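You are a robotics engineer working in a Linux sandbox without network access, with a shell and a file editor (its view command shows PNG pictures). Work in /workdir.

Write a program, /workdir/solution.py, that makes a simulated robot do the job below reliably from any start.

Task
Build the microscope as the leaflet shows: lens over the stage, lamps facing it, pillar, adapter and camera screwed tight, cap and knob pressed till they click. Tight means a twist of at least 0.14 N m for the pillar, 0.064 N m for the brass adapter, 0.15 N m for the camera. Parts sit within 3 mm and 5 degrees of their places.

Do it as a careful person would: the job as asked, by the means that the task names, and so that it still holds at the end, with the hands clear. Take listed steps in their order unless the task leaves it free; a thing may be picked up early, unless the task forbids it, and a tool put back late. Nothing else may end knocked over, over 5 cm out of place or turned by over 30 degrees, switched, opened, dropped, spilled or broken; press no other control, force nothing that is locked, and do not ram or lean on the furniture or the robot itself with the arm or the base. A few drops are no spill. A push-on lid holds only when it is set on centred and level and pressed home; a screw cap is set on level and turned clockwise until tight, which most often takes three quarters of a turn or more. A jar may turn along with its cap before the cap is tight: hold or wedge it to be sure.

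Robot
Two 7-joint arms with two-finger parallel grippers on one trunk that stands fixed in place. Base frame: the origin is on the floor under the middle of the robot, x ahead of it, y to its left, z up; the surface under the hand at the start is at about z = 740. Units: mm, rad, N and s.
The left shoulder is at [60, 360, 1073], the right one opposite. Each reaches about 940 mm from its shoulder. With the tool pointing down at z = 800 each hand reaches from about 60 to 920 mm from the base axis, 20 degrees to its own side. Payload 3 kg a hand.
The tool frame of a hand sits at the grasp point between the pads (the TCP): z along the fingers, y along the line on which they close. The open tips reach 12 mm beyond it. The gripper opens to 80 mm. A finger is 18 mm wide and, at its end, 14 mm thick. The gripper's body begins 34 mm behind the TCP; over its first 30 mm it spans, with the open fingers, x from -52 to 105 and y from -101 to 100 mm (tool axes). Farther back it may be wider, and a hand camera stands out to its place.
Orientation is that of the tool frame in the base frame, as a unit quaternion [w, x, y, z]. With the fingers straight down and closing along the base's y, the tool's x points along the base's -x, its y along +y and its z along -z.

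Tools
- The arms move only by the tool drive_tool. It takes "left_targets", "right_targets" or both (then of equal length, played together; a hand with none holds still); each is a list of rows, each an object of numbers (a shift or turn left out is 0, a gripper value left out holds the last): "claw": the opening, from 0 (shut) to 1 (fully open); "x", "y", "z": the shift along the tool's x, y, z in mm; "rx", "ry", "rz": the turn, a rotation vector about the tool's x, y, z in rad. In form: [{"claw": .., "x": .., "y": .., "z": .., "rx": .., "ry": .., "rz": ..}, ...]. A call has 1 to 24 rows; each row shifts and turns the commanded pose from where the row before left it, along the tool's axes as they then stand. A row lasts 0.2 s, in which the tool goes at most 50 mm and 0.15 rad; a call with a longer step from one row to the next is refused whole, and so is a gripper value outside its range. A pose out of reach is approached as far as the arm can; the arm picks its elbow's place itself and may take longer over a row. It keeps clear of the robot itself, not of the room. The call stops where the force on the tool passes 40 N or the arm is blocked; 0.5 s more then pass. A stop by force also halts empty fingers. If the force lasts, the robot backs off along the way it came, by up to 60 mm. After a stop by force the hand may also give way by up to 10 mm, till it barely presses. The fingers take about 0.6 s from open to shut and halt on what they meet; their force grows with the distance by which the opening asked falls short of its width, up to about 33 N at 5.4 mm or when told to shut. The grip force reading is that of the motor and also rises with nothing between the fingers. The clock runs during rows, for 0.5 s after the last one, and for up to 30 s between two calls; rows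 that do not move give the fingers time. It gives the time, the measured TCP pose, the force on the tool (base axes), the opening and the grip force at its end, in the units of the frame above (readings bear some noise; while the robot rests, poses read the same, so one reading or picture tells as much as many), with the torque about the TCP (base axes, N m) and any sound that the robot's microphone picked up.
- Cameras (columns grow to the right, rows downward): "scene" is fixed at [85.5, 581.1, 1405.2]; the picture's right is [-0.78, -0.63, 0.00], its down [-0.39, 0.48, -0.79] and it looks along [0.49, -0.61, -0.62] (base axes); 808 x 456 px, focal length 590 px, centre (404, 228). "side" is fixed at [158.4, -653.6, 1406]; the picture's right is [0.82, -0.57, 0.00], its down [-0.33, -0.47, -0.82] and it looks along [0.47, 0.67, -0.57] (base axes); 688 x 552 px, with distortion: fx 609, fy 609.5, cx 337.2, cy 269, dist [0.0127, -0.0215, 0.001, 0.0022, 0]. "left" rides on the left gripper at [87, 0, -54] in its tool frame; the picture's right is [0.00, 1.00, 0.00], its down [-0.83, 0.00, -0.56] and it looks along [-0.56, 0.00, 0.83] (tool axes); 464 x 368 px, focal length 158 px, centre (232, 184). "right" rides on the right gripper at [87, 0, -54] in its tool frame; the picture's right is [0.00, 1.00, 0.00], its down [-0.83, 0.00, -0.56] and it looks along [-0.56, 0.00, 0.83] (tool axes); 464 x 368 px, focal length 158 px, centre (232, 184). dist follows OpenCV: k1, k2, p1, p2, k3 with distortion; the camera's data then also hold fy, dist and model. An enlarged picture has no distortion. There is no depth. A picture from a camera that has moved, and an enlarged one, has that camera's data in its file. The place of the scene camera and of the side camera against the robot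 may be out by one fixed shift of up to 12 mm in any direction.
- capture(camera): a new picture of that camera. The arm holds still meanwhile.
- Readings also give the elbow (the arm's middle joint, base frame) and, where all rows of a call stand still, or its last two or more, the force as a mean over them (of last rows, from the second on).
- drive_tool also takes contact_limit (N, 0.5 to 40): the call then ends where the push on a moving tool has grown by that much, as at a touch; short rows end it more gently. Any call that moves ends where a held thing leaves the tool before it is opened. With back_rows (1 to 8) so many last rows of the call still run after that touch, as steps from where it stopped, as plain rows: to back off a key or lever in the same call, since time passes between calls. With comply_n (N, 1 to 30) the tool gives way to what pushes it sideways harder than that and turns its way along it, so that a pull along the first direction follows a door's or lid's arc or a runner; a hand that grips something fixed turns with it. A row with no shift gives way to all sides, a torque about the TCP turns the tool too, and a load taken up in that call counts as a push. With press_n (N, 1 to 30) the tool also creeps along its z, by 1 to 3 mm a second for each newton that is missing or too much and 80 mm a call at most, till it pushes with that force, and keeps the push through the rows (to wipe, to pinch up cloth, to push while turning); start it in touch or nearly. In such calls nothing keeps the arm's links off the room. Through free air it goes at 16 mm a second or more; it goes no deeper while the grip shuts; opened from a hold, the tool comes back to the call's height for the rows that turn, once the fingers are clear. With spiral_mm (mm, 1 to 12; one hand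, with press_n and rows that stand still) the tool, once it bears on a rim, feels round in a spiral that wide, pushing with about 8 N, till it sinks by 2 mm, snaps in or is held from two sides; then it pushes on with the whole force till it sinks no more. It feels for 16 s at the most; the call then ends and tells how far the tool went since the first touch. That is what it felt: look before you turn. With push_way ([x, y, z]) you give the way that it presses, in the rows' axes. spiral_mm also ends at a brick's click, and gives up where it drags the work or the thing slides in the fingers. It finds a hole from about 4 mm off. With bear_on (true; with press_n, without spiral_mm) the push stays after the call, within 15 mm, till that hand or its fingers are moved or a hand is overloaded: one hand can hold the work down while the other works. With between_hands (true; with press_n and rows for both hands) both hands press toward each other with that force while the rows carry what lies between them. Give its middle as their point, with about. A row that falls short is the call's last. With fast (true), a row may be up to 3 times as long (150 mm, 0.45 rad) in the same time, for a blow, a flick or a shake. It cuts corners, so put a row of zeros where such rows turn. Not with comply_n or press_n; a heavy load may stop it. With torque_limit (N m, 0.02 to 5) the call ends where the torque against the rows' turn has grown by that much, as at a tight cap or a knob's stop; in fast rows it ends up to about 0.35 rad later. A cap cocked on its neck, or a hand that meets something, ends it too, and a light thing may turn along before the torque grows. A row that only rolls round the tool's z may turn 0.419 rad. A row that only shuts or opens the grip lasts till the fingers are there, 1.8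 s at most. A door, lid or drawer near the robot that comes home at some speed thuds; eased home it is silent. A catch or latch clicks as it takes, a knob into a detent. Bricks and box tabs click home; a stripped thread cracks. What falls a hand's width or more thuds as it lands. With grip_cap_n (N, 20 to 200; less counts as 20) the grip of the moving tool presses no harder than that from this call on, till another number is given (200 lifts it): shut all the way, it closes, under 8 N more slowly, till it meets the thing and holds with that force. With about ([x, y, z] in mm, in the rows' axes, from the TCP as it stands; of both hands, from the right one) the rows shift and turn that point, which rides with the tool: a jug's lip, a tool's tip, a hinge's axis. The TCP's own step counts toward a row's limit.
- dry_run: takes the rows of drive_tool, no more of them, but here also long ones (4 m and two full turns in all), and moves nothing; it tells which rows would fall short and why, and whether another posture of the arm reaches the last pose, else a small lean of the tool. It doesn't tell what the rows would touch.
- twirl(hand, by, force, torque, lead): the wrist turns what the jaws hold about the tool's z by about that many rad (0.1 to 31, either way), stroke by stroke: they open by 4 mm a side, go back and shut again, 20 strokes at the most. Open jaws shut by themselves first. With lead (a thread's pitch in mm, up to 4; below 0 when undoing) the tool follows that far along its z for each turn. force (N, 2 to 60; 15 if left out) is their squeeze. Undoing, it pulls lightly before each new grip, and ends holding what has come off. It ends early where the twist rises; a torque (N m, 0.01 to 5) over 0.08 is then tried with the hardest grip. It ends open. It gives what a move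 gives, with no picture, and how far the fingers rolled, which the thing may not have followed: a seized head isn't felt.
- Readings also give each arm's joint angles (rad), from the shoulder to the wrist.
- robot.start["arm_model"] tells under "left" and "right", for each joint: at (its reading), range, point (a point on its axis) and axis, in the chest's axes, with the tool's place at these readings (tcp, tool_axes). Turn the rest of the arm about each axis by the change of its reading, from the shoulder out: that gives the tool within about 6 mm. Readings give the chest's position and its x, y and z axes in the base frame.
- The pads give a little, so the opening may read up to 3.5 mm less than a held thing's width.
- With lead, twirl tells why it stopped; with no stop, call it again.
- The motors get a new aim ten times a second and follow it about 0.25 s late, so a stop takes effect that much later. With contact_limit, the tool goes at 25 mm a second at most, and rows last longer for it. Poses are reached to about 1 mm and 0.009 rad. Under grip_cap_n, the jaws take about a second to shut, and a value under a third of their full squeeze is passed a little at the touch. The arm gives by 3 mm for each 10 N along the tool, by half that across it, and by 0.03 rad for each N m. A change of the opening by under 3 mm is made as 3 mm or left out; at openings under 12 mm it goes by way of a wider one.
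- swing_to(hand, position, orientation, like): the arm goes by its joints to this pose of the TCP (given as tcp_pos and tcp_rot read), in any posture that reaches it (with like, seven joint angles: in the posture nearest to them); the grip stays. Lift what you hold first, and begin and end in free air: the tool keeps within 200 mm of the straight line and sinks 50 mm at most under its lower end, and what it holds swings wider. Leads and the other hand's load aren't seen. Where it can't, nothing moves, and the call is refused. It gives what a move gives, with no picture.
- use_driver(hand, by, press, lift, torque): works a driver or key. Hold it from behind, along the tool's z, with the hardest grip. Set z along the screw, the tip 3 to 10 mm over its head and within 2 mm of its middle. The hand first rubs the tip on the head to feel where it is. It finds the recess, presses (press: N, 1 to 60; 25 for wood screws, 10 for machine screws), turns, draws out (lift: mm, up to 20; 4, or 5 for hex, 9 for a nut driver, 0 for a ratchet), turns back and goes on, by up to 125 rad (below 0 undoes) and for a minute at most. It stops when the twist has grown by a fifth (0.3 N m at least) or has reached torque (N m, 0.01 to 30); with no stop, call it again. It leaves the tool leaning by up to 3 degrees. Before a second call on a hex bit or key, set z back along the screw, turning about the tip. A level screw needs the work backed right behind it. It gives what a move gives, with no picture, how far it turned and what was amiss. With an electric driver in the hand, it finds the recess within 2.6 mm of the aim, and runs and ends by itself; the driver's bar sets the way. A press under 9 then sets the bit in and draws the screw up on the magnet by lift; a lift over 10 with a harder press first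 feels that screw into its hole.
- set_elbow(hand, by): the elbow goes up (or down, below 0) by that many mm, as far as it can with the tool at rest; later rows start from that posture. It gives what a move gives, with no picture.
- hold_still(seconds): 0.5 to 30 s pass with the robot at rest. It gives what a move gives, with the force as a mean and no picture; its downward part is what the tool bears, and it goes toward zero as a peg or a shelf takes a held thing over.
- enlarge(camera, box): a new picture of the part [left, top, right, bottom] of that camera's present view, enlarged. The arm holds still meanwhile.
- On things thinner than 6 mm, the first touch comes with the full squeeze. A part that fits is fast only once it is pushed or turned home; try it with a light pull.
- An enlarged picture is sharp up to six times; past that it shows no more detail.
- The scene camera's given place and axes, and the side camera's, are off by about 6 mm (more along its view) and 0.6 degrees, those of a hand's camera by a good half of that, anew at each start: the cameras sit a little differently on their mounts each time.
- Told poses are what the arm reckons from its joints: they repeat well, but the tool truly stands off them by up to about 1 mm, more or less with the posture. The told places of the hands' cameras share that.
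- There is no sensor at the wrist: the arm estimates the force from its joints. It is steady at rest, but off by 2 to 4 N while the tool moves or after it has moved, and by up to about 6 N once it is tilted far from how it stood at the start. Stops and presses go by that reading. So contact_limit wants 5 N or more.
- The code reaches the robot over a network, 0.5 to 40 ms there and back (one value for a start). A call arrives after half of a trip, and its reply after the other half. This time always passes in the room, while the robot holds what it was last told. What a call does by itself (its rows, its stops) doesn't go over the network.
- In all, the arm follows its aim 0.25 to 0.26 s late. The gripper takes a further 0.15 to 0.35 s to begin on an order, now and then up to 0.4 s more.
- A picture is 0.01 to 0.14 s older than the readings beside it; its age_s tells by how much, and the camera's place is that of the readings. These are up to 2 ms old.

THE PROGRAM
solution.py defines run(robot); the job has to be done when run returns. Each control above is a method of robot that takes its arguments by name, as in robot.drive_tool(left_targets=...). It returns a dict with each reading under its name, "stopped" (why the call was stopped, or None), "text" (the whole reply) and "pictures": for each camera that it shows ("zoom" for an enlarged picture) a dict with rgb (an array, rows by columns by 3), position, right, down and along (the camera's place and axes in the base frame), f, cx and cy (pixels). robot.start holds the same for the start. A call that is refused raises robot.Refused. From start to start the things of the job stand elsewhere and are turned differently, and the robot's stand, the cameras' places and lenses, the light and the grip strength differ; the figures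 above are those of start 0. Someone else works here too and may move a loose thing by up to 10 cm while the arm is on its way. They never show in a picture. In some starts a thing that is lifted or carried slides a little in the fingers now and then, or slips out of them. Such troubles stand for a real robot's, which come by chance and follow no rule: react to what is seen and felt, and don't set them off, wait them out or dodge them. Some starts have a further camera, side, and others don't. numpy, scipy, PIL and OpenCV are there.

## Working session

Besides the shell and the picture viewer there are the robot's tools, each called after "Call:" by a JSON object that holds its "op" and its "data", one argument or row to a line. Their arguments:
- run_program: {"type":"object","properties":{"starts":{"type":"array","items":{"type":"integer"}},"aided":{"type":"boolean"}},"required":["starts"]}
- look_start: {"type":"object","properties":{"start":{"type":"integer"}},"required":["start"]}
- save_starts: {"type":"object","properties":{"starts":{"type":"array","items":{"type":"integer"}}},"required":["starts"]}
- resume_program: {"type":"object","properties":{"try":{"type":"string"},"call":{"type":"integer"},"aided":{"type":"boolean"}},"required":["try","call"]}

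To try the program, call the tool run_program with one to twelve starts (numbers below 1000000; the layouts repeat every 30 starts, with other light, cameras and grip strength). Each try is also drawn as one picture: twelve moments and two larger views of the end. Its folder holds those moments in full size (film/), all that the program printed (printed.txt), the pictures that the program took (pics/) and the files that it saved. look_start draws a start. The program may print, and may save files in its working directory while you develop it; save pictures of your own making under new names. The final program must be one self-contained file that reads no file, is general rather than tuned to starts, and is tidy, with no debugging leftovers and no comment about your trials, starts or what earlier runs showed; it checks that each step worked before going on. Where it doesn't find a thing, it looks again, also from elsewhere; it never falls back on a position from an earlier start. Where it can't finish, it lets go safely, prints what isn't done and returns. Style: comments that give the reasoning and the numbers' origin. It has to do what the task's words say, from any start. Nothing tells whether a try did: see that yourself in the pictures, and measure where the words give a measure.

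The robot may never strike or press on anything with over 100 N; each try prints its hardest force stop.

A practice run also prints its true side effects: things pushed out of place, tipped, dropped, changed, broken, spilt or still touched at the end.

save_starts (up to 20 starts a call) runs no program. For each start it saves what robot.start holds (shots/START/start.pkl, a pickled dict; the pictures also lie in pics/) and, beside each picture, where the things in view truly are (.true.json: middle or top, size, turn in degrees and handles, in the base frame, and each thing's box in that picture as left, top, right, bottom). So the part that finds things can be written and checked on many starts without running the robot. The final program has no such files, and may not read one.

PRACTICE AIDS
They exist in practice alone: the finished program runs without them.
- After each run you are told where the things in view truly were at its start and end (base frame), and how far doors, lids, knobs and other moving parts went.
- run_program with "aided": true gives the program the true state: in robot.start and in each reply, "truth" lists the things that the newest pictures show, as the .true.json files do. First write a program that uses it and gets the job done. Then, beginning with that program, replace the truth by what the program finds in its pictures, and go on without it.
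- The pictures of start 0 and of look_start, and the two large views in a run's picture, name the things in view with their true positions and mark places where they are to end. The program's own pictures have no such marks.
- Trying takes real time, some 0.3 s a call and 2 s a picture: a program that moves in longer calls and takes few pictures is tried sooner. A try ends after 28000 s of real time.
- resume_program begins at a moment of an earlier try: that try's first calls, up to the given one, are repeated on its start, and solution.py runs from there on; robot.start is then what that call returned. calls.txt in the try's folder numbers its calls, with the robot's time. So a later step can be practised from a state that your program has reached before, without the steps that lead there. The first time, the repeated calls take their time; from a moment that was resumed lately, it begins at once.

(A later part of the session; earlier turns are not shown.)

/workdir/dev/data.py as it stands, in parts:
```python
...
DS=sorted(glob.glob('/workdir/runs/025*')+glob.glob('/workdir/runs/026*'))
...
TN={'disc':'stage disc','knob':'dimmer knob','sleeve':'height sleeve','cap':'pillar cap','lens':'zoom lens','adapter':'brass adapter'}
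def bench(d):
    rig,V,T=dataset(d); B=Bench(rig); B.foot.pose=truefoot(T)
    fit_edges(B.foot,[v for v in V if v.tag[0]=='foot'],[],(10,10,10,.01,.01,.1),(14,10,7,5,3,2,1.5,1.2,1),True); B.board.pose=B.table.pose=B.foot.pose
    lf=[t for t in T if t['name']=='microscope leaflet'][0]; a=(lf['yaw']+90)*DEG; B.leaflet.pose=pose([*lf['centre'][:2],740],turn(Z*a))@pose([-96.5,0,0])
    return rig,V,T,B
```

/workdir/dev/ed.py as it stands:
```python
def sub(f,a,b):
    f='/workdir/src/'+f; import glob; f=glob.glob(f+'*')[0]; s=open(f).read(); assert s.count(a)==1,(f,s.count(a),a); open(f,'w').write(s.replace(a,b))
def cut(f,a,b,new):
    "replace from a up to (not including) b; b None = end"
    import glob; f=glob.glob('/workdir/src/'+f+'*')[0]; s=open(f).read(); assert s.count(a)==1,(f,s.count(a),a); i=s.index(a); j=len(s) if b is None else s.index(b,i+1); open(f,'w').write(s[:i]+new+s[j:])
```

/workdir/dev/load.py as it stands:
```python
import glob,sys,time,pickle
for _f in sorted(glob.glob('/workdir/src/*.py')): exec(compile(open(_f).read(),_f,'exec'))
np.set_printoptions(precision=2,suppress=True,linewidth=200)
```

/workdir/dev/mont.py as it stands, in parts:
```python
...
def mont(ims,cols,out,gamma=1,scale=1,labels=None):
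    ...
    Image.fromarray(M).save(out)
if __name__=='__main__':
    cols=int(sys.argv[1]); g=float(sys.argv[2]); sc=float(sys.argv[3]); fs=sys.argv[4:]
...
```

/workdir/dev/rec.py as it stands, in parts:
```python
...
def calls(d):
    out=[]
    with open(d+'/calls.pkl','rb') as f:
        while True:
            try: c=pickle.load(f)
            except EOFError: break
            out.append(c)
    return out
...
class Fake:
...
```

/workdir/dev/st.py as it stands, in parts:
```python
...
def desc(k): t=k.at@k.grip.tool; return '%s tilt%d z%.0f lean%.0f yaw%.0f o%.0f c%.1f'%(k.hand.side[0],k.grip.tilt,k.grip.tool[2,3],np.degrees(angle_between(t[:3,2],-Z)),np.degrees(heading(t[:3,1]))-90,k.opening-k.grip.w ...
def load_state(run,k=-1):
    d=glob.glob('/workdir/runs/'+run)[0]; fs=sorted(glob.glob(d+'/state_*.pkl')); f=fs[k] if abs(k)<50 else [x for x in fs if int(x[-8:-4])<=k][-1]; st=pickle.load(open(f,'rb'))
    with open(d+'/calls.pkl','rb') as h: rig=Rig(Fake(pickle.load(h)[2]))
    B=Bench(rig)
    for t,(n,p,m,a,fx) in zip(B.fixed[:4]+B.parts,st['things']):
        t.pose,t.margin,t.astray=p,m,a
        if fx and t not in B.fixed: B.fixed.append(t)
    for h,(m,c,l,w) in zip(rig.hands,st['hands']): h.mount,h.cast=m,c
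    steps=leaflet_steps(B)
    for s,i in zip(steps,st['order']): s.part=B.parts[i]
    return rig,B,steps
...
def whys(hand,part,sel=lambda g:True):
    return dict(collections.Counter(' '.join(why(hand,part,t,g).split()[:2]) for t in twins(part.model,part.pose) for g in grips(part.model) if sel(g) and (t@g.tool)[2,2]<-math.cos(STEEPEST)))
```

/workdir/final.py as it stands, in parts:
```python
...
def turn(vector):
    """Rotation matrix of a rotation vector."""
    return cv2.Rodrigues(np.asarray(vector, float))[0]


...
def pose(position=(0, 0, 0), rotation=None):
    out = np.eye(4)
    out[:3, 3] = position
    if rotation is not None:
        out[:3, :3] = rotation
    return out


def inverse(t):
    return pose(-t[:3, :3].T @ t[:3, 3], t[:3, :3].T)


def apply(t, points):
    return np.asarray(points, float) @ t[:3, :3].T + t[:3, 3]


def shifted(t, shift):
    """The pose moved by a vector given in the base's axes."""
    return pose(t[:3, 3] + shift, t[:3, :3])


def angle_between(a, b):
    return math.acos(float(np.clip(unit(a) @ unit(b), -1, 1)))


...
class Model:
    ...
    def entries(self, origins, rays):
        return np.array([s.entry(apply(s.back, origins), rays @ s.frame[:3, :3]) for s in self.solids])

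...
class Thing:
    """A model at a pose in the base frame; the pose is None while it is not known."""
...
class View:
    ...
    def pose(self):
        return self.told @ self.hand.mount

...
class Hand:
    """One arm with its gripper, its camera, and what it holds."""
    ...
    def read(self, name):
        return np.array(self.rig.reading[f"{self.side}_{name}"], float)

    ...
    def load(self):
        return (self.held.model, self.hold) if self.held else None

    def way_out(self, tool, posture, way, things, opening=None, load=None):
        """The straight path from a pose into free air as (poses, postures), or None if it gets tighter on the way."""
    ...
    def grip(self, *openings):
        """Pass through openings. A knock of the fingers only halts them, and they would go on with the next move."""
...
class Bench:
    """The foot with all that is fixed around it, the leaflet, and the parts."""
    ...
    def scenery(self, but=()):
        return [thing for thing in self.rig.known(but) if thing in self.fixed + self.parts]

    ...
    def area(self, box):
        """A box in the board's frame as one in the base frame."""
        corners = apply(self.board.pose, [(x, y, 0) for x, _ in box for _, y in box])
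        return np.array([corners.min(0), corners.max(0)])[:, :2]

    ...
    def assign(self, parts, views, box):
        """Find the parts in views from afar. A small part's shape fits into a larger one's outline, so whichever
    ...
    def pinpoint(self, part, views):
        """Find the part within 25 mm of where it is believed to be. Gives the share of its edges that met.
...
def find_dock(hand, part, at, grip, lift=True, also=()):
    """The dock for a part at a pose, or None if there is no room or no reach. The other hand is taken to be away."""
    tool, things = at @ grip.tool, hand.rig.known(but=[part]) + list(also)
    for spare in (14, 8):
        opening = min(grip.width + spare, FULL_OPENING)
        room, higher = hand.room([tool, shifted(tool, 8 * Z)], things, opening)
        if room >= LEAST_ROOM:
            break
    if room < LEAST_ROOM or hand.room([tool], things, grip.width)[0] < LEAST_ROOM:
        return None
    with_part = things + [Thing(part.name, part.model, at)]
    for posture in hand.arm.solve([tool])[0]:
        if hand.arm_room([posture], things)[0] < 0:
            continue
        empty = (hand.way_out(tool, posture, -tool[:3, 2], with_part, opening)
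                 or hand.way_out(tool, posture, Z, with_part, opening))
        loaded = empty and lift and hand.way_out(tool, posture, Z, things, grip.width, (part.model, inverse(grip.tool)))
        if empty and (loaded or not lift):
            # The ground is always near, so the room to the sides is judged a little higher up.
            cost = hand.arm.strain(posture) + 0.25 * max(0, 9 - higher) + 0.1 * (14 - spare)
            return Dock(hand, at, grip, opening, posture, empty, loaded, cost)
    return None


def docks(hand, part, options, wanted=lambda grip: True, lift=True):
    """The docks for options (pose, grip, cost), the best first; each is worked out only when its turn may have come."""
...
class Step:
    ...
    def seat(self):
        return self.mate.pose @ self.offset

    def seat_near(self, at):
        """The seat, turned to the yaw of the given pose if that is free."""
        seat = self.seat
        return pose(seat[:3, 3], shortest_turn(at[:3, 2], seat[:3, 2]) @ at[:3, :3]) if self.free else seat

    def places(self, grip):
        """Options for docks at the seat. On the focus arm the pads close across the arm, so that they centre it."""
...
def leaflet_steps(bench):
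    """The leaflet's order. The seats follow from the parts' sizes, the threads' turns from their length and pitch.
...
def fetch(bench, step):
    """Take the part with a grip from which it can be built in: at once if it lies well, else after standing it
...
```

```bash
cd /workdir; cat > /tmp/e.py <<'E'
exec(open('/workdir/dev/ed.py').read())
sub('j',"""        loaded = empty and lift and hand.way_out(tool, posture, Z, things, grip.width, (part.model, inverse(grip.tool)))
""","""        loaded = empty and lift and hand.way_out(tool, posture, up, things, grip.width, (part.model, inverse(grip.tool)))
""")
sub('j',"""    with_part = things + [Thing(part.name, part.model, at)]
""","""    with_part = things + [Thing(part.name, part.model, at)]
    up = at[:3, 2] if at[2, 2] > math.cos(5 * DEG) else Z  # a seat may lean a little
""")
E
python3 /tmp/e.py
cat > dev/plan.py <<'E'
"""offline: plan every fetch for the collected starts.  python3 dev/plan.py b|v 31 34 ..."""
exec(open('/workdir/dev/st.py').read())
exec(open('/workdir/dev/data.py').read().split('\n',2)[2])
import os
def world(d):
    f='/workdir/dev/worlds/%s.pkl'%d[-2:]
    if not os.path.exists(f):
        rig,V,T,B=bench(d)
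        if os.path.exists('/tmp/world_%s.pkl'%d[-2:]):
            for p,a in zip(B.parts,pickle.load(open('/tmp/world_%s.pkl'%d[-2:],'rb'))): p.pose=a
        else:
            vs=[v for v in V if v.tag[0] in('leaflet','survey')]; B.assign(B.parts,vs,B.area(PART_AREA))
            for p in B.parts:
                c=[v for v in V if v.tag[0]==TN.get(p.name,p.name) and np.linalg.norm(p.middle-v.tag[1])<35]; old=p.pose
                if c and B.pinpoint(p,c)<SURE: p.pose=old
        with open(d+'/calls.pkl','rb') as h: start=pickle.load(h)[2]
        pickle.dump((start,[t.pose for t in B.fixed[:4]+B.parts]),open(f,'wb'))
    return load_world(d[-2:])
def load_world(n):
    start,P=pickle.load(open('/workdir/dev/worlds/%s.pkl'%n,'rb')); rig=Rig(Fake(start)); B=Bench(rig)
    for t,a in zip(B.fixed[:4]+B.parts,P): t.pose=a
    for p in B.parts: p.margin=3.0
    return rig,B
def plan_all(rig,B,name,brief=True,only=None):
    global pick_up,put_down,locate,hand_over,shove
    out=[]
    def pick_up(b,p,k): out.append('take '+desc(k)); p.pose=k.at; k.hand.dock=k; return k.hand
    def put_down(b,h,spots):
        k=next(docks(h,cur[0],[(at,h.dock.grip,0.002*i) for i,at in enumerate(spots)]))
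        out.append('DOWN '+desc(k)+' at %s t%.0f'%((inverse(B.board.pose)@k.at)[:2,3].round(),np.degrees(angle_between(k.at[:3,2],Z)))); cur[0].pose=k.at
    def locate(b,p): pass
    def shove(b,p,plan): out.append('SHOVE %s %s'%(plan.hand.side[0],plan.shift.round())); p.pose=shifted(p.pose,plan.shift)
    def hand_over(b,g,t): out.append('PASS '+desc(g)+' > '+desc(t)+' at %s'%g.at[:3,3].round()); t.hand.dock=t
    Hand.park=lambda s:None; cur=[0]
    for st in leaflet_steps(B):
        out.clear(); cur[0]=p=st.part; t0=time.time()
        if p.pose is None: print(name,p.name,'UNSEEN'); p.pose=st.seat; continue
        t=np.degrees(angle_between(p.pose[:3,2],Z)); where=(inverse(B.board.pose)@p.pose@pose(p.model.middle))[:3,3].round()
        try:
            if only and p.name not in only: raise KeyError
            h=fetch(B,st); k=next(docks(h,p,st.places(h.dock.grip))); out.append('put '+desc(k)+' h%.0f'%(inverse(st.seat)@k.at)[2,3])
            p.pose=st.seat_near(k.at)
        except Trouble as e: out.append('FAIL '+str(e)); p.pose=st.seat
        except KeyError: p.pose=st.seat; out.append('skip')
        if p.model.round: p.pose=st.seat
        if p.model is FOCUS_ARM: p.pose=st.seat@pose(rotation=turn(-1.9*DEG*Y))
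        p.margin=1.0; B.fixed.append(p)
        if out[-1]!='skip' and (not brief or len(out)>2 or 'FAIL' in out[-1] or time.time()-t0>8): print(name,p.name[:6],where,'t%.0f %.1fs'%(t,time.time()-t0),' | '.join(out),flush=True)
if __name__=='__main__':
    os.makedirs('/workdir/dev/worlds',exist_ok=True)
    for n in sys.argv[2:]:
        ds=[d for d in DS if d[-2:]==n]
        plan_all(*(world(ds[0]) if ds else load_world(n)),n,sys.argv[1]=='b')
E
export OMP_NUM_THREADS=1; ls /tmp/world_*; (python3 dev/plan.py b 31 34 37 38 39 44 > /tmp/p1.txt 2>&1 & python3 dev/plan.py b 46 52 54 56 57 59 > /tmp/p2.txt 2>&1; wait); cat /tmp/p1.txt /tmp/p2.txt | cut -c1-260
```

```text
/tmp/world_31.pkl
/tmp/world_34.pkl
/tmp/world_37.pkl
/tmp/world_38.pkl
/tmp/world_39.pkl
/tmp/world_44.pkl
/tmp/world_52.pkl
/tmp/world_54.pkl
/tmp/world_56.pkl
/tmp/world_57.pkl
/tmp/world_59.pkl
31 lamp [-152. -131.  -11.] t99 24.6s take r tilt-105 z21 lean9 yaw-37 o14 c0.0 | PASS r tilt-105 z21 lean67 yaw-112 o14 c2.8 > l tilt-45 z57 lean33 yaw-167 o14 c0.1 at [523. -32. 873.] | put l tilt-45 z57 lean45 yaw-90 o14 c0.0 h0
31 lamp [ 154. -271.   -7.] t90 24.5s take r tilt90 z23 lean2 yaw15 o14 c1.0 | PASS r tilt90 z23 lean49 yaw-270 o14 c0.8 > l tilt0 z55 lean49 yaw21 o14 c0.6 at [537. -36. 871.] | put l tilt0 z55 lean0 yaw-90 o14 c0.0 h0
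31 lens [222. -60.   8.] t65 19.0s take r tilt75 z41 lean10 yaw-0 o14 c0.0 | PASS r tilt75 z41 lean38 yaw90 o14 c2.7 > l tilt0 z70 lean38 yaw-90 o14 c0.4 at [458. -37. 865.] | put l tilt0 z70 lean2 yaw-0 o14 c0.0 h0
34 lamp [ -51. -117.   -7.] t90 59.2s FAIL there is no way to take the lamp
34 lamp [-122. -286.   -7.] t90 19.0s take r tilt90 z23 lean1 yaw-83 o14 c0.7 | PASS r tilt90 z23 lean28 yaw-270 o14 c0.5 > l tilt0 z55 lean62 yaw0 o14 c2.0 at [467. -41. 879.] | put l tilt0 z55 lean0 yaw-90 o14 c0.0 h0
34 lens [ 214. -132.   -1.] t85 6.9s take r tilt90 z40 lean5 yaw3 o14 c0.0 | PASS r tilt90 z40 lean45 yaw90 o14 c1.4 > l tilt0 z70 lean45 yaw90 o14 c0.3 at [460. -40. 867.] | put l tilt0 z70 lean2 yaw0 o14 c0.0 h0
37 lamp [ -45. -148.   -7.] t90 60.5s FAIL there is no way to take the lamp
37 lamp [-154. -259.  -14.] t91 36.8s take r tilt90 z23 lean8 yaw-102 o14 c0.6 | PASS r tilt90 z23 lean45 yaw-270 o14 c1.0 > l tilt0 z55 lean45 yaw0 o14 c1.0 at [647. -37. 872.] | put l tilt0 z55 lean0 yaw-90 o14 c0.0 h0
37 lens [176. -51.   2.] t95 16.8s take r tilt-150 z13 lean56 yaw-132 o14 c2.8 | PASS r tilt-150 z13 lean75 yaw-90 o14 c0.1 > l tilt0 z70 lean75 yaw-90 o14 c0.1 at [559. -51. 884.] | put l tilt0 z70 lean2 yaw0 o14 c0.0 h0
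37 adapte [ 178. -245.   -3.] t18 4.3s take r tilt15 z21 lean3 yaw1 o14 c0.0 | DOWN r tilt15 z21 lean15 yaw0 o14 c0.0 at [ 140. -250.] t0 | take r tilt0 z24 lean0 yaw0 o14 c0.0 | put r tilt0 z24 lean2 yaw0 o14 c0.0 h0
38 lamp [ 100. -152.   -6.] t90 68.7s take r tilt-105 z21 lean15 yaw53 o14 c0.0 | PASS r tilt-105 z21 lean67 yaw-112 o14 c2.8 > l tilt-45 z57 lean33 yaw-167 o14 c0.2 at [524.  18. 873.] | put l tilt-45 z57 lean45 yaw-90 o14 c0.0 h0
38 lamp [  87. -233.   -6.] t90 5.2s take r tilt90 z23 lean0 yaw-3 o14 c0.0 | PASS r tilt90 z23 lean49 yaw-270 o14 c0.8 > l tilt0 z55 lean49 yaw21 o14 c1.7 at [539.  14. 871.] | put l tilt0 z55 lean0 yaw-90 o14 c0.0 h0
38 lens [217. -83.  -1.] t83 16.8s take r tilt90 z22 lean7 yaw3 o14 c0.0 | PASS r tilt90 z22 lean45 yaw90 o14 c0.1 > l tilt0 z70 lean45 yaw90 o14 c0.1 at [460.   9. 868.] | put l tilt0 z70 lean2 yaw-0 o14 c0.0 h0
38 adapte [ 230. -230.   -6.] t180 3.1s take r tilt180 z-2 lean0 yaw6 o14 c0.1 | PASS r tilt180 z-2 lean107 yaw90 o14 c0.1 > l tilt0 z24 lean73 yaw-180 o14 c0.7 at [540. -82. 949.] | put l tilt0 z24 lean2 yaw-0 o14 c0.0 h0
39 lamp [-109.   69.   -7.] t89 5.8s take l tilt90 z23 lean1 yaw-32 o14 c0.0 | PASS l tilt90 z23 lean53 yaw-114 o14 c0.9 > r tilt0 z55 lean45 yaw-222 o14 c1.7 at [503.   9. 876.] | put r tilt0 z55 lean0 yaw-270 o14 c0.0 h0
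44 lamp [ -32. -142.   -7.] t90 9.3s take r tilt90 z23 lean6 yaw-26 o14 c0.0 | PASS r tilt90 z23 lean65 yaw-266 o14 c1.2 > l tilt0 z55 lean35 yaw-165 o14 c0.4 at [587. -28. 867.] | put l tilt0 z55 lean0 yaw-90 o14 c0.0 h0
44 lamp [-108. -230.   -7.] t90 63.6s FAIL there is no way to take the lamp
44 focus  [-64. 291.   1.] t0 1.8s take l tilt0 z25 lean0 yaw-80 o14 c0.0 | DOWN l tilt0 z25 lean0 yaw-0 o14 c0.0 at [-59. 225.] t0 | take l tilt0 z13 lean0 yaw-180 o14 c0.0 | put l tilt0 z13 lean0 yaw0 o14 c0.0 h0
44 cap [ 168. -260.  -11.] t29 4.1s take r tilt30 z16 lean7 yaw-14 o14 c0.2 | DOWN r tilt30 z16 lean30 yaw30 o14 c0.1 at [ 140. -225.] t0 | take r tilt0 z15 lean0 yaw45 o14 c0.0 | put r tilt0 z15 lean0 yaw0 o14 c0.0 h0
46 lamp [-119.    4.   -7.] t90 5.5s take l tilt90 z23 lean1 yaw-16 o14 c0.0 | PASS l tilt90 z23 lean49 yaw-90 o14 c0.8 > r tilt0 z55 lean49 yaw-201 o14 c2.0 at [495.  56. 877.] | put r tilt0 z55 lean0 yaw-270 o14 c0.0 h0
46 knob [-111.  327.  -11.] t91 3.4s take l tilt45 z16 lean46 yaw88 o14 c0.0 | DOWN l tilt45 z16 lean45 yaw-30 o14 c0.8 at [-110.  275.] t0 | take l tilt0 z16 lean0 yaw-30 o14 c0.2 | put l tilt0 z16 lean0 yaw-195 o14 c0.0 h0
46 adapte [ 200. -262.   -7.] t91 8.6s take r tilt105 z5 lean14 yaw-7 o14 c0.0 | PASS r tilt105 z5 lean72 yaw-266 o14 c0.9 > l tilt0 z24 lean40 yaw-162 o14 c2.4 at [505. -76. 880.] | put l tilt0 z24 lean2 yaw0 o14 c0.0 h0
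52 lamp [ -93. -103.   -7.] t90 52.3s take r tilt-105 z20 lean15 yaw9 o8 c2.2 | PASS r tilt-105 z20 lean67 yaw-112 o14 c2.8 > l tilt-45 z57 lean33 yaw-167 o14 c0.1 at [524. -32. 873.] | put l tilt-45 z57 lean45 yaw-90 o14 c0.0 h0
52 lens [217.  -4.  -0.] t84 24.5s FAIL there is no way to take the lens
52 camera [180. -58.   3.] t17 13.6s FAIL there is no way to take the camera
54 lamp [-96. -11.  -7.] t90 17.8s take r tilt-105 z21 lean15 yaw15 o14 c0.6 | PASS r tilt-105 z21 lean67 yaw-112 o14 c2.8 > l tilt-45 z57 lean33 yaw-167 o14 c0.1 at [544.  18. 873.] | put l tilt-45 z57 lean45 yaw-90 o14 c0.2 h0
54 lamp [ 122. -215.   -7.] t90 61.7s take r tilt-105 z21 lean15 yaw-1 o14 c0.0 | PASS r tilt-105 z21 lean67 yaw-112 o14 c2.8 > l tilt-45 z57 lean33 yaw-167 o14 c0.1 at [624. -82. 873.] | put l tilt-45 z57 lean45 yaw-270 o14 c0.1 h0
54 knob [-157.  210.  -12.] t90 3.6s take l tilt-15 z16 lean75 yaw1 o14 c0.2 | DOWN l tilt-15 z16 lean15 yaw-60 o14 c0.0 at [-10. 150.] t0 | take l tilt0 z16 lean0 yaw-30 o14 c0.0 | put l tilt0 z16 lean0 yaw-195 o14 c0.0 h0
54 camera [ 211. -156.   -2.] t88 3.7s take r tilt105 z16 lean17 yaw17 o14 c0.0 | PASS r tilt105 z16 lean35 yaw90 o14 c0.0 > l tilt0 z37 lean70 yaw-180 o14 c3.3 at [560.  14. 886.] | put l tilt0 z37 lean2 yaw0 o14 c0.0 h0
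56 lamp [ -55. -111.   -6.] t90 59.6s FAIL there is no way to take the lamp
56 knob [-106.  329.  -13.] t91 7.8s take l tilt45 z16 lean46 yaw-260 o14 c0.1 | DOWN l tilt45 z16 lean45 yaw-30 o14 c0.8 at [-110.  275.] t0 | take l tilt0 z16 lean0 yaw-30 o14 c0.2 | put l tilt0 z16 lean0 yaw-195 o14 c0.0 h0
57 lamp [-148. -145.  -11.] t72 69.7s take r tilt-120 z18 lean48 yaw-178 o14 c2.9 | PASS r tilt-120 z18 lean64 yaw-90 o14 c0.1 > l tilt0 z60 lean64 yaw-220 o14 c1.2 at [574. -41. 884.] | put l tilt0 z60 lean0 yaw-90 o14 c0.0 h0
57 focus  [  6. 259.   1.] t0 1.6s take l tilt0 z13 lean0 yaw-59 o14 c0.0 | DOWN l tilt0 z13 lean0 yaw-0 o14 c0.0 at [-34. 225.] t0 | take l tilt0 z13 lean0 yaw-180 o14 c0.0 | put l tilt0 z13 lean0 yaw-0 o14 c0.0 h0
57 adapte [-170. -254.   -8.] t90 24.1s take l tilt-60 z22 lean30 yaw3 o14 c0.6 | DOWN l tilt-60 z22 lean60 yaw-180 o14 c0.1 at [-110. -275.] t0 | take r tilt0 z24 lean0 yaw-0 o14 c0.0 | put r tilt0 z24 lean2 yaw-0 o14 c0.0 h0
59 lamp [-139. -147.   -7.] t90 4.9s take r tilt90 z23 lean1 yaw4 o14 c0.0 | PASS r tilt90 z23 lean49 yaw-270 o14 c0.8 > l tilt0 z55 lean49 yaw-159 o14 c1.8 at [588. -86. 871.] | put l tilt0 z55 lean0 yaw-90 o14 c0.0 h0
59 lens [210.  53.   9.] t62 12.8s take l tilt75 z23 lean13 yaw-4 o14 c0.0 | PASS l tilt75 z23 lean20 yaw-90 o14 c0.0 > r tilt0 z70 lean55 yaw-90 o14 c0.1 at [509. -35. 873.] | put r tilt0 z70 lean2 yaw0 o14 c0.0 h0
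```

```bash
cd /workdir; cat >> dev/plan.py <<'E'
def topview(B,centre,span=130,px=420,extra=()):
    g=np.linspace(-span,span,px); P=np.stack(np.meshgrid(-g,-g,indexing='ij'),-1).reshape(-1,2)+centre[:2]
    O=np.column_stack([P,np.full(len(P),1200.)]); ray=np.tile([0,0,-500.],(len(P),1)); H=np.full(len(P),700.); C=np.zeros((len(P),3))
    pal=np.array([(60,60,60),(230,230,230),(230,40,40),(220,180,40),(40,80,240),(70,130,200),(60,140,100),(150,150,130)])
    for t in B.scenery()+list(extra):
        b=inverse(t.pose); e=t.model.entries(apply(b,O),ray@t.pose[:3,:3]); h=1200-500*e.min(0); m=h>H
        H[m]=h[m]; C[m]=pal[np.array([s.colour for s in t.model.solids])[e.argmin(0)[m]]]
    H=H.reshape(px,px); im=(C.reshape(px,px,3)*np.clip(0.7+(H[...,None]-748)/60,0.4,1.1)).clip(0,255).astype('u1')
    im[np.abs(cv2.Laplacian(H,-1))>2]=0
    return im
def from_run(run,k=0):
    rig,B,steps=load_state(run,k); d=glob.glob('/workdir/runs/'+run)[0]
    with open(d+'/calls.pkl','rb') as h: start=pickle.load(h)[2]
    return start,[t.pose for t in B.fixed[:4]+B.parts]
E
sed -i "s/^if __name__=='__main__':/def main():/" dev/plan.py; echo "if __name__=='__main__' and len(sys.argv)>2: main()" >> dev/plan.py
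cat > /tmp/t2.py <<'E'
exec(open('/workdir/dev/plan.py').read())
for run,n in (('030_start30','30'),('030_start33','33'),('030_start32','32'),('030_start41','41'),('030_start47','47'),('030_start65','65')):
    s,P=from_run(run,0)
    if n in('30','33'):
        for k in range(1,4):
            Q=from_run(run,k)[1]
            for i in (12,13):
                print(n,k,i,None if Q[i] is None else Q[i][:3,3].round())
    pickle.dump((s,P),open('/workdir/dev/worlds/%s.pkl'%n,'wb'))
ims=[];lb=[]
for n,w in (('34',(-51,-117)),('37',(-45,-148)),('44',(-108,-230)),('56',(-55,-111)),('30',(170,-14)),('33',(-115,-200)),('52',(200,-30)),('57',(-148,-145))):
    rig,B=load_world(n); ims.append(topview(B,apply(B.board.pose,(*w,0)),110,330)); lb.append(n)
mont(ims,4,'/workdir/pics/a.png',1,1,lb)
E
OMP_NUM_THREADS=1 python3 /tmp/t2.py
```

```text
30 1 12 [ 715. -371.  739.]
30 1 13 [ 847. -312.  750.]
30 2 12 [ 715. -371.  739.]
30 2 13 [ 847. -312.  750.]
30 3 12 [862.  95. 739.]
30 3 13 [581.  46. 765.]
33 1 12 [571. 223. 765.]
33 1 13 [561. -98. 758.]
33 2 12 [680. 195. 767.]
33 2 13 [561. -98. 758.]
33 3 12 [680. 195. 767.]
33 3 13 [561. -97. 757.]
```

View /workdir/pics/a.png

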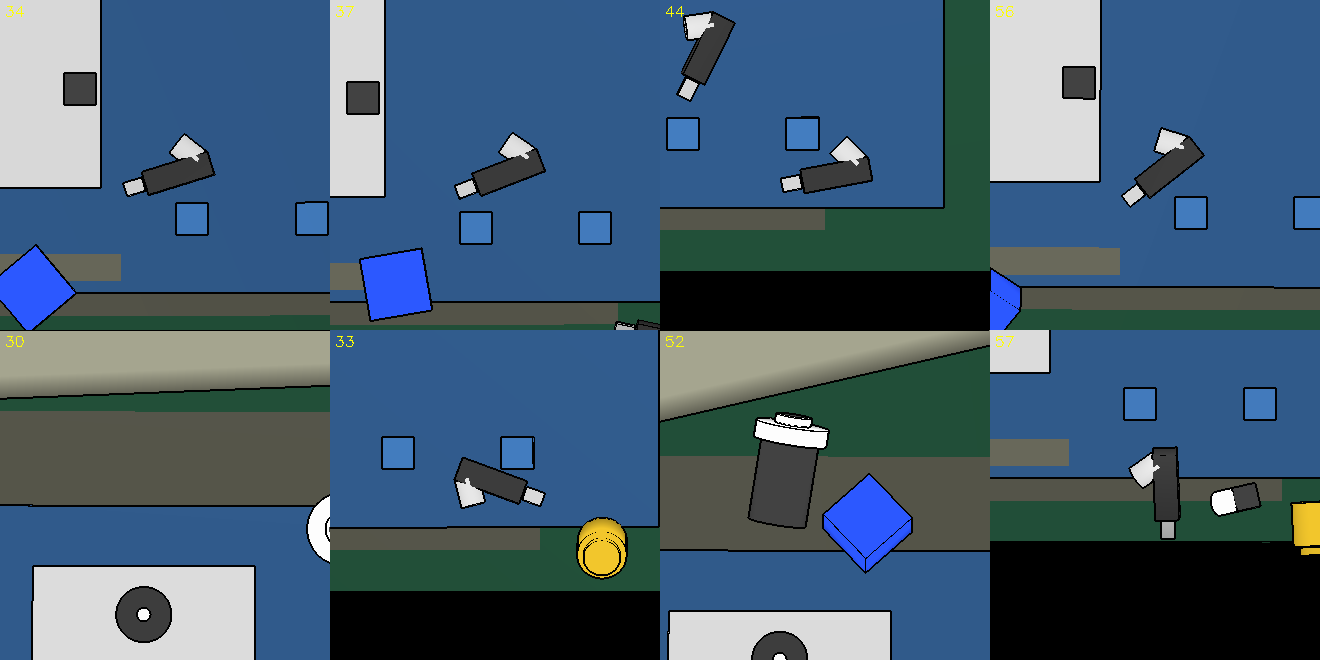

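```bash
cd /workdir; cat > /tmp/t3.py <<'E'
exec(open('/workdir/dev/plan.py').read())
import cProfile,pstats
rig,B=load_world('52'); steps=leaflet_steps(B)
for st in steps:
    p=st.part
    if p.name in('lens','camera'):
        p.margin=1
        for h in rig.hands: print(p.name,h.side,whys(h,p))
    p.pose=st.seat; p.margin=1
rig,B=load_world('38'); 
pr=cProfile.Profile(); pr.enable(); plan_all(rig,B,'38',True,['lamp']); pr.disable(); pstats.Stats(pr).sort_stats('cumtime').print_stats(22)
E
OMP_NUM_THREADS=1 python3 /tmp/t3.py | cut -c1-220 | grep -v '^$'; grep -c hand_over runs/03*/log.txt runs/027*/log.txt; grep -v '~' runs/030_start30/log.txt | cut -c1-130 | head -60
```

```text
lens left {'room pillar': 77, 'room leaflet': 253, 'arm cap': 10, 'room table': 1124, 'room camera': 358, 'room cap': 2, 'room foot': 6, 'room sleeve': 12, 'ik': 2, 'ok': 1, 'empty': 2, 'room focus_arm': 5}
lens right {'room pillar': 77, 'room leaflet': 253, 'arm cap': 4, 'room table': 1124, 'room camera': 358, 'room cap': 2, 'room foot': 6, 'ik': 8, 'room sleeve': 12, 'ok': 3, 'room focus_arm': 5}
camera left {'room leaflet': 72, 'ik': 38, 'arm cap': 29, 'room sleeve': 25, 'room pillar': 58, 'room table': 128, 'room focus_arm': 64, 'room lens': 1, 'room board': 1}
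camera right {'room leaflet': 72, 'ik': 44, 'arm cap': 23, 'room sleeve': 25, 'room pillar': 58, 'room table': 128, 'room focus_arm': 64, 'room lens': 1, 'room board': 1}
38 lamp [ 100. -152.   -6.] t90 89.6s take r tilt-105 z21 lean15 yaw53 o14 c0.0 | PASS r tilt-105 z21 lean67 yaw-112 o14 c2.8 > l tilt-45 z57 lean33 yaw-167 o14 c0.2 at [524.  18. 873.] | put l tilt-45 z57 lean45 yaw-90 
38 lamp [  87. -233.   -6.] t90 5.7s take r tilt90 z23 lean0 yaw-3 o14 c0.0 | PASS r tilt90 z23 lean49 yaw-270 o14 c0.8 > l tilt0 z55 lean49 yaw21 o14 c1.7 at [539.  14. 871.] | put l tilt0 z55 lean0 yaw-90 o14 c0.0 h0
         53812608 function calls (53804621 primitive calls) in 95.271 seconds
   Ordered by: cumulative time
   List reduced from 288 to 22 due to restriction <22>
   ncalls  tottime  percall  cumtime  percall filename:lineno(function)
        1    0.000    0.000   95.271   95.271 <string>:24(plan_all)
     10/6    0.000    0.000   95.267   15.878 {built-in method builtins.next}
        2    0.000    0.000   95.151   47.576 /workdir/src/m_fetch.py:13(fetch)
        4    0.000    0.000   95.150   23.788 /workdir/src/m_fetch.py:50(first)
        2    0.001    0.000   93.775   46.888 /workdir/src/m_fetch.py:42(by_passing)
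       11    0.145    0.013   80.877    7.352 /workdir/src/k_handle.py:135(find_meeting)
     4368    1.134    0.000   48.397    0.011 /workdir/src/e_arm.py:45(solve)
   116918    3.718    0.000   46.258    0.000 /workdir/src/e_arm.py:34(_step)
    15504    0.074    0.000   36.840    0.002 /workdir/src/f_hand.py:114(room)
    24670    3.328    0.000   36.670    0.001 /workdir/src/f_hand.py:54(room_left)
   443639    4.537    0.000   30.916    0.000 /workdir/src/b_solids.py:249(distance)
     3114    0.093    0.000   29.754    0.010 /workdir/src/j_grips.py:61(find_dock)
   124149   16.116    0.000   20.481    0.000 /workdir/src/e_arm.py:21(forward)
    37055    0.314    0.000   19.652    0.001 /workdir/src/b_solids.py:179(distance)
  2597018   19.306    0.000   19.306    0.000 {method 'reduce' of 'numpy.ufunc' objects}
       15    0.009    0.001   14.160    0.944 /workdir/src/j_grips.py:86(docks)
   167298    2.551    0.000   13.779    0.000 /workdir/src/b_solids.py:146(distance)
   794442    0.327    0.000   13.503    0.000 {method 'max' of 'numpy.ndarray' objects}
   116918    3.193    0.000   12.787    0.000 /workdir/src/a_geom.py:30(turn_vector)
       14    0.014    0.001   12.378    0.884 /workdir/src/m_fetch.py:35(partners)
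    11390    0.020    0.000   11.503    0.001 {built-in method builtins.min}
runs/030_start30/log.txt:0
runs/030_start32/log.txt:2
runs/030_start33/log.txt:1
runs/030_start41/log.txt:1
runs/030_start47/log.txt:1
runs/030_start65/log.txt:2
runs/031_start65/log.txt:0
runs/027_start11/log.txt:1
runs/027_start35/log.txt:2
runs/027_start5/log.txt:2
[94 t104] ===== disc cpu46
[100 t142] locate disc [492.4 124.3 762.1] t0 -> 
[100 t142] take disc [492.4 124.3 762.1] t0 l tilt0 z18 lean0 yaw-0 o14 c0.0
[109 t156] insert l disc [492.1 124.1 794. ] t0
[110 t157]    ! l [492.1 123.9 807. ] F [-2. -1. -1.] w0.3 stopped (left hand): the held thing left the tool; the commanded pose  
[110 t157] Trouble: the disc slipped out of the left hand.
[110 t157] ===== disc cpu51
[110 t157] search disc [492.1 123.9 794.3] t0
[125 t174] locate disc [492.1 124.3 761.8] t0 -> 
[125 t174] take disc [492.1 124.3 761.8] t0 l tilt0 z18 lean0 yaw-6 o14 c0.0
[134 t189] insert l disc [492.5 124.6 793.6] t0
[141 t197]    ! l [579.7 -16.  778.5] F [-1.  2. -0.] w56.7 stopped in row 6 (left hand): the force on the tool changed by as much
[141 t197] lower l disc [580.  -15.7 765.7] t0 0.00 -> 1.00
[150 t208] disc: 0.3 mm aside, 1.3 mm above, 0.2 degrees off its seat (0.94)
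[150 t208] ===== lamp cpu58
[160 t222] search lamp [ 876.5 -313.4  759.2] t86
[175 t245] search lamp [ 966.8 -232.2  762.7] t102
[236 t343] locate lamp [ 717.1 -376.9  769.9] t0 -> 
[236 t343] take lamp [ 717.1 -376.9  769.9] t0 r tilt0 z55 lean0 yaw-247 o14 c0.0
[246 t361] insert r lamp [ 717.  -376.7  885.8] t0
[255 t371] lower r lamp [579.6  36.3 796.7] t0 0.00 -> 1.00
[264 t383] lamp: 1.3 mm aside, -0.3 mm above, 1.2 degrees off its seat (0.71)
[264 t383] ===== lamp cpu102
[273 t398] search lamp [868.7 100.1 769.8] t27
[288 t417] search lamp [939.5  25.1 761.2] t96
[349 t506] search lamp [868.3 100.2 771.1] t19
[408 t597] locate lamp [749.9 -30.3 754.7] t96 -> 
[408 t597] Trouble: there is no way to take the lamp.
[408 t597] ===== lamp cpu278
[414 t634] locate lamp [749.8 -30.3 754.5] t96 -> 
[414 t634] Trouble: there is no way to take the lamp.
[414 t634] ===== lamp cpu393
[420 t669] locate lamp [749.9 -30.1 754.7] t96 -> 
[420 t669] Trouble: there is no way to take the lamp.
[420 t669] ===== lamp cpu505
[426 t706] locate lamp [750.  -30.2 754.7] t96 -> 
[426 t706] Trouble: there is no way to take the lamp.
[426 t706] ===== lamp cpu614
[432 t742] locate lamp [749.8 -30.2 755. ] t97 -> 
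[432 t742] Trouble: there is no way to take the lamp.
[435 t777] Not done: lamp, knob, pillar, sleeve, focus arm, cap, lens, adapter, camera.
[435 t777] end cpu726
```

```bash
cd /workdir; grep -n 'lamp' runs/030_start32/log.txt | cut -c1-135 | sed -n 1,60p; for r in 030_start33 030_start41 030_start47 030_start65 030_start30; do grep 'lamp:' runs/$r/log.txt | cut -c1-90; done
```

```text
12:[125 t178] ===== lamp cpu50
13:[131 t188] locate lamp [330.7 114.7 754.5] t95 -> 
14:[131 t188] take lamp [330.7 114.7 754.5] t95 l tilt90 z23 lean18 yaw-255 o14 c0.2
15:[136 t224]    ~ glance lamp [-0.2  0.  -0.2] [-0.1 -0.1 -0. ] 0.83
17:[147 t239]    ~ check_hold lamp [-0.6 -0.2  0.1] [0.6 0.2 0.8] 0.73
18:[148 t240] take lamp [489.9 -15.2 894. ] t45 r tilt0 z55 lean45 yaw-222 o14 c1.8
19:[153 t248]    ~ glance lamp [ 0.1 -0.1  0. ] [-0.1  0.1 -0. ] 0.63
20:[162 t265] insert r lamp [490.1 -15.2 894. ] t45
21:[167 t272]    ~ check_hold lamp [-0.2 -0.3 -0.1] [0.  0.9 1. ] 0.77
23:[169 t274] lower r lamp [479.6 137.9 796.6] t0 0.00 -> 1.00
25:[179 t286] lamp: 0.8 mm aside, 0.5 mm above, 1.0 degrees off its seat (0.77)
26:[179 t286] ===== lamp cpu90
27:[185 t293] locate lamp [ 563.1 -175.2  757.3] t90 -> 
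28:[185 t293] take lamp [ 563.1 -175.2  757.3] t90 r tilt-105 z21 lean15 yaw79 o14 c0.0
29:[189 t328]    ~ glance lamp [-0.1 -0.2 -0.1] [-0.  0.  0.] 0.89
31:[199 t342]    ~ check_hold lamp [-0.5 -0.3  0.1] [ 0.1 -0.5 -0.5] 0.89
32:[200 t343] take lamp [409.4 -15.  893.9] t50 l tilt-45 z57 lean56 yaw-197 o14 c1.3
33:[205 t349]    ~ glance lamp [-0.3  0.3 -0.1] [ 0.  -0.3 -0.1] 0.77
34:[212 t362] insert l lamp [409.4 -14.3 893.5] t50
35:[217 t366]    ~ check_hold lamp [-0.4  0.3  1.2] [ 1.6 -1.1 -0.3] 0.91
39:[221 t388] lower l lamp [478.8  33.5 796.2] t1 0.00 -> 1.00
41:[230 t402] lamp: 3.5 mm aside, 1.2 mm above, 3.3 degrees off its seat (0.78)
42:[230 t402] Trouble: the lamp is not in its place.
43:[230 t402] ===== lamp cpu174
44:[236 t408] locate lamp [479.4  32.7 797. ] t0 -> 
45:[236 t408] regrip lamp [479.4  32.7 797. ] t0
46:[236 t408] take lamp [479.4  32.7 797. ] t0 l tilt0 z55 lean0 yaw-90 o14 c0.0
47:[240 t416]    ~ glance lamp [-0.2  0.  -0.1] [ 0.1 -0.1 -0. ] 0.75
48:[244 t422] lower l lamp [479.4  32.7 796.8] t0 0.00 -> 1.00
50:[253 t433] lamp: 3.5 mm aside, 1.2 mm above, 3.4 degrees off its seat (0.79)
51:[253 t433] Trouble: the lamp is not in its place.
52:[253 t433] ===== lamp cpu178
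53:[259 t440] locate lamp [478.   33.3 797.2] t3 -> 
54:[259 t440] regrip lamp [478.   33.3 797.2] t3
55:[259 t440] take lamp [478.   33.3 797.2] t3 l tilt0 z55 lean3 yaw-91 o14 c0.0
56:[263 t445]    ~ glance lamp [ 0.  -0.3 -0. ] [-0.  0.  0.] 0.80
57:[267 t451] lower l lamp [478.8  33.2 796.9] t2 0.00 -> 1.00
59:[276 t462] lamp: 3.1 mm aside, 0.8 mm above, 3.4 degrees off its seat (0.77)
60:[276 t462] Trouble: the lamp is not in its place.
61:[276 t462] ===== lamp cpu182
62:[282 t469] locate lamp [479.3  33.1 797.1] t0 -> 
63:[282 t469] regrip lamp [479.3  33.1 797.1] t0
64:[282 t469] take lamp [479.3  33.1 797.1] t0 l tilt0 z55 lean0 yaw-91 o14 c0.0
65:[286 t474]    ~ glance lamp [ 0.1 -0.3  0.1] [0.1 0.  0. ] 0.74
66:[290 t481] lower l lamp [479.7  32.9 797.2] t0 0.00 -> 1.00
68:[299 t492] lamp: 0.7 mm aside, 0.7 mm above, 0.8 degrees off its seat (0.79)
[253 t347] lamp: 0.3 mm aside, 0.7 mm above, 1.6 degrees off its seat (0.71)
[177 t265] lamp: 1.0 mm aside, 1.0 mm above, 0.7 degrees off its seat (0.81)
[213 t316] lamp: 1.1 mm aside, 0.5 mm above, 1.9 degrees off its seat (0.76)
[179 t280] lamp: 1.2 mm aside, 1.0 mm above, 1.0 degrees off its seat (0.79)
[214 t326] lamp: 0.8 mm aside, 0.7 mm above, 2.1 degrees off its seat (0.81)
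[174 t279] lamp: 0.8 mm aside, 0.7 mm above, 1.8 degrees off its seat (0.71)
[228 t382] lamp: 0.5 mm aside, 0.6 mm above, 1.3 degrees off its seat (0.79)
[264 t383] lamp: 1.3 mm aside, -0.3 mm above, 1.2 degrees off its seat (0.71)
```

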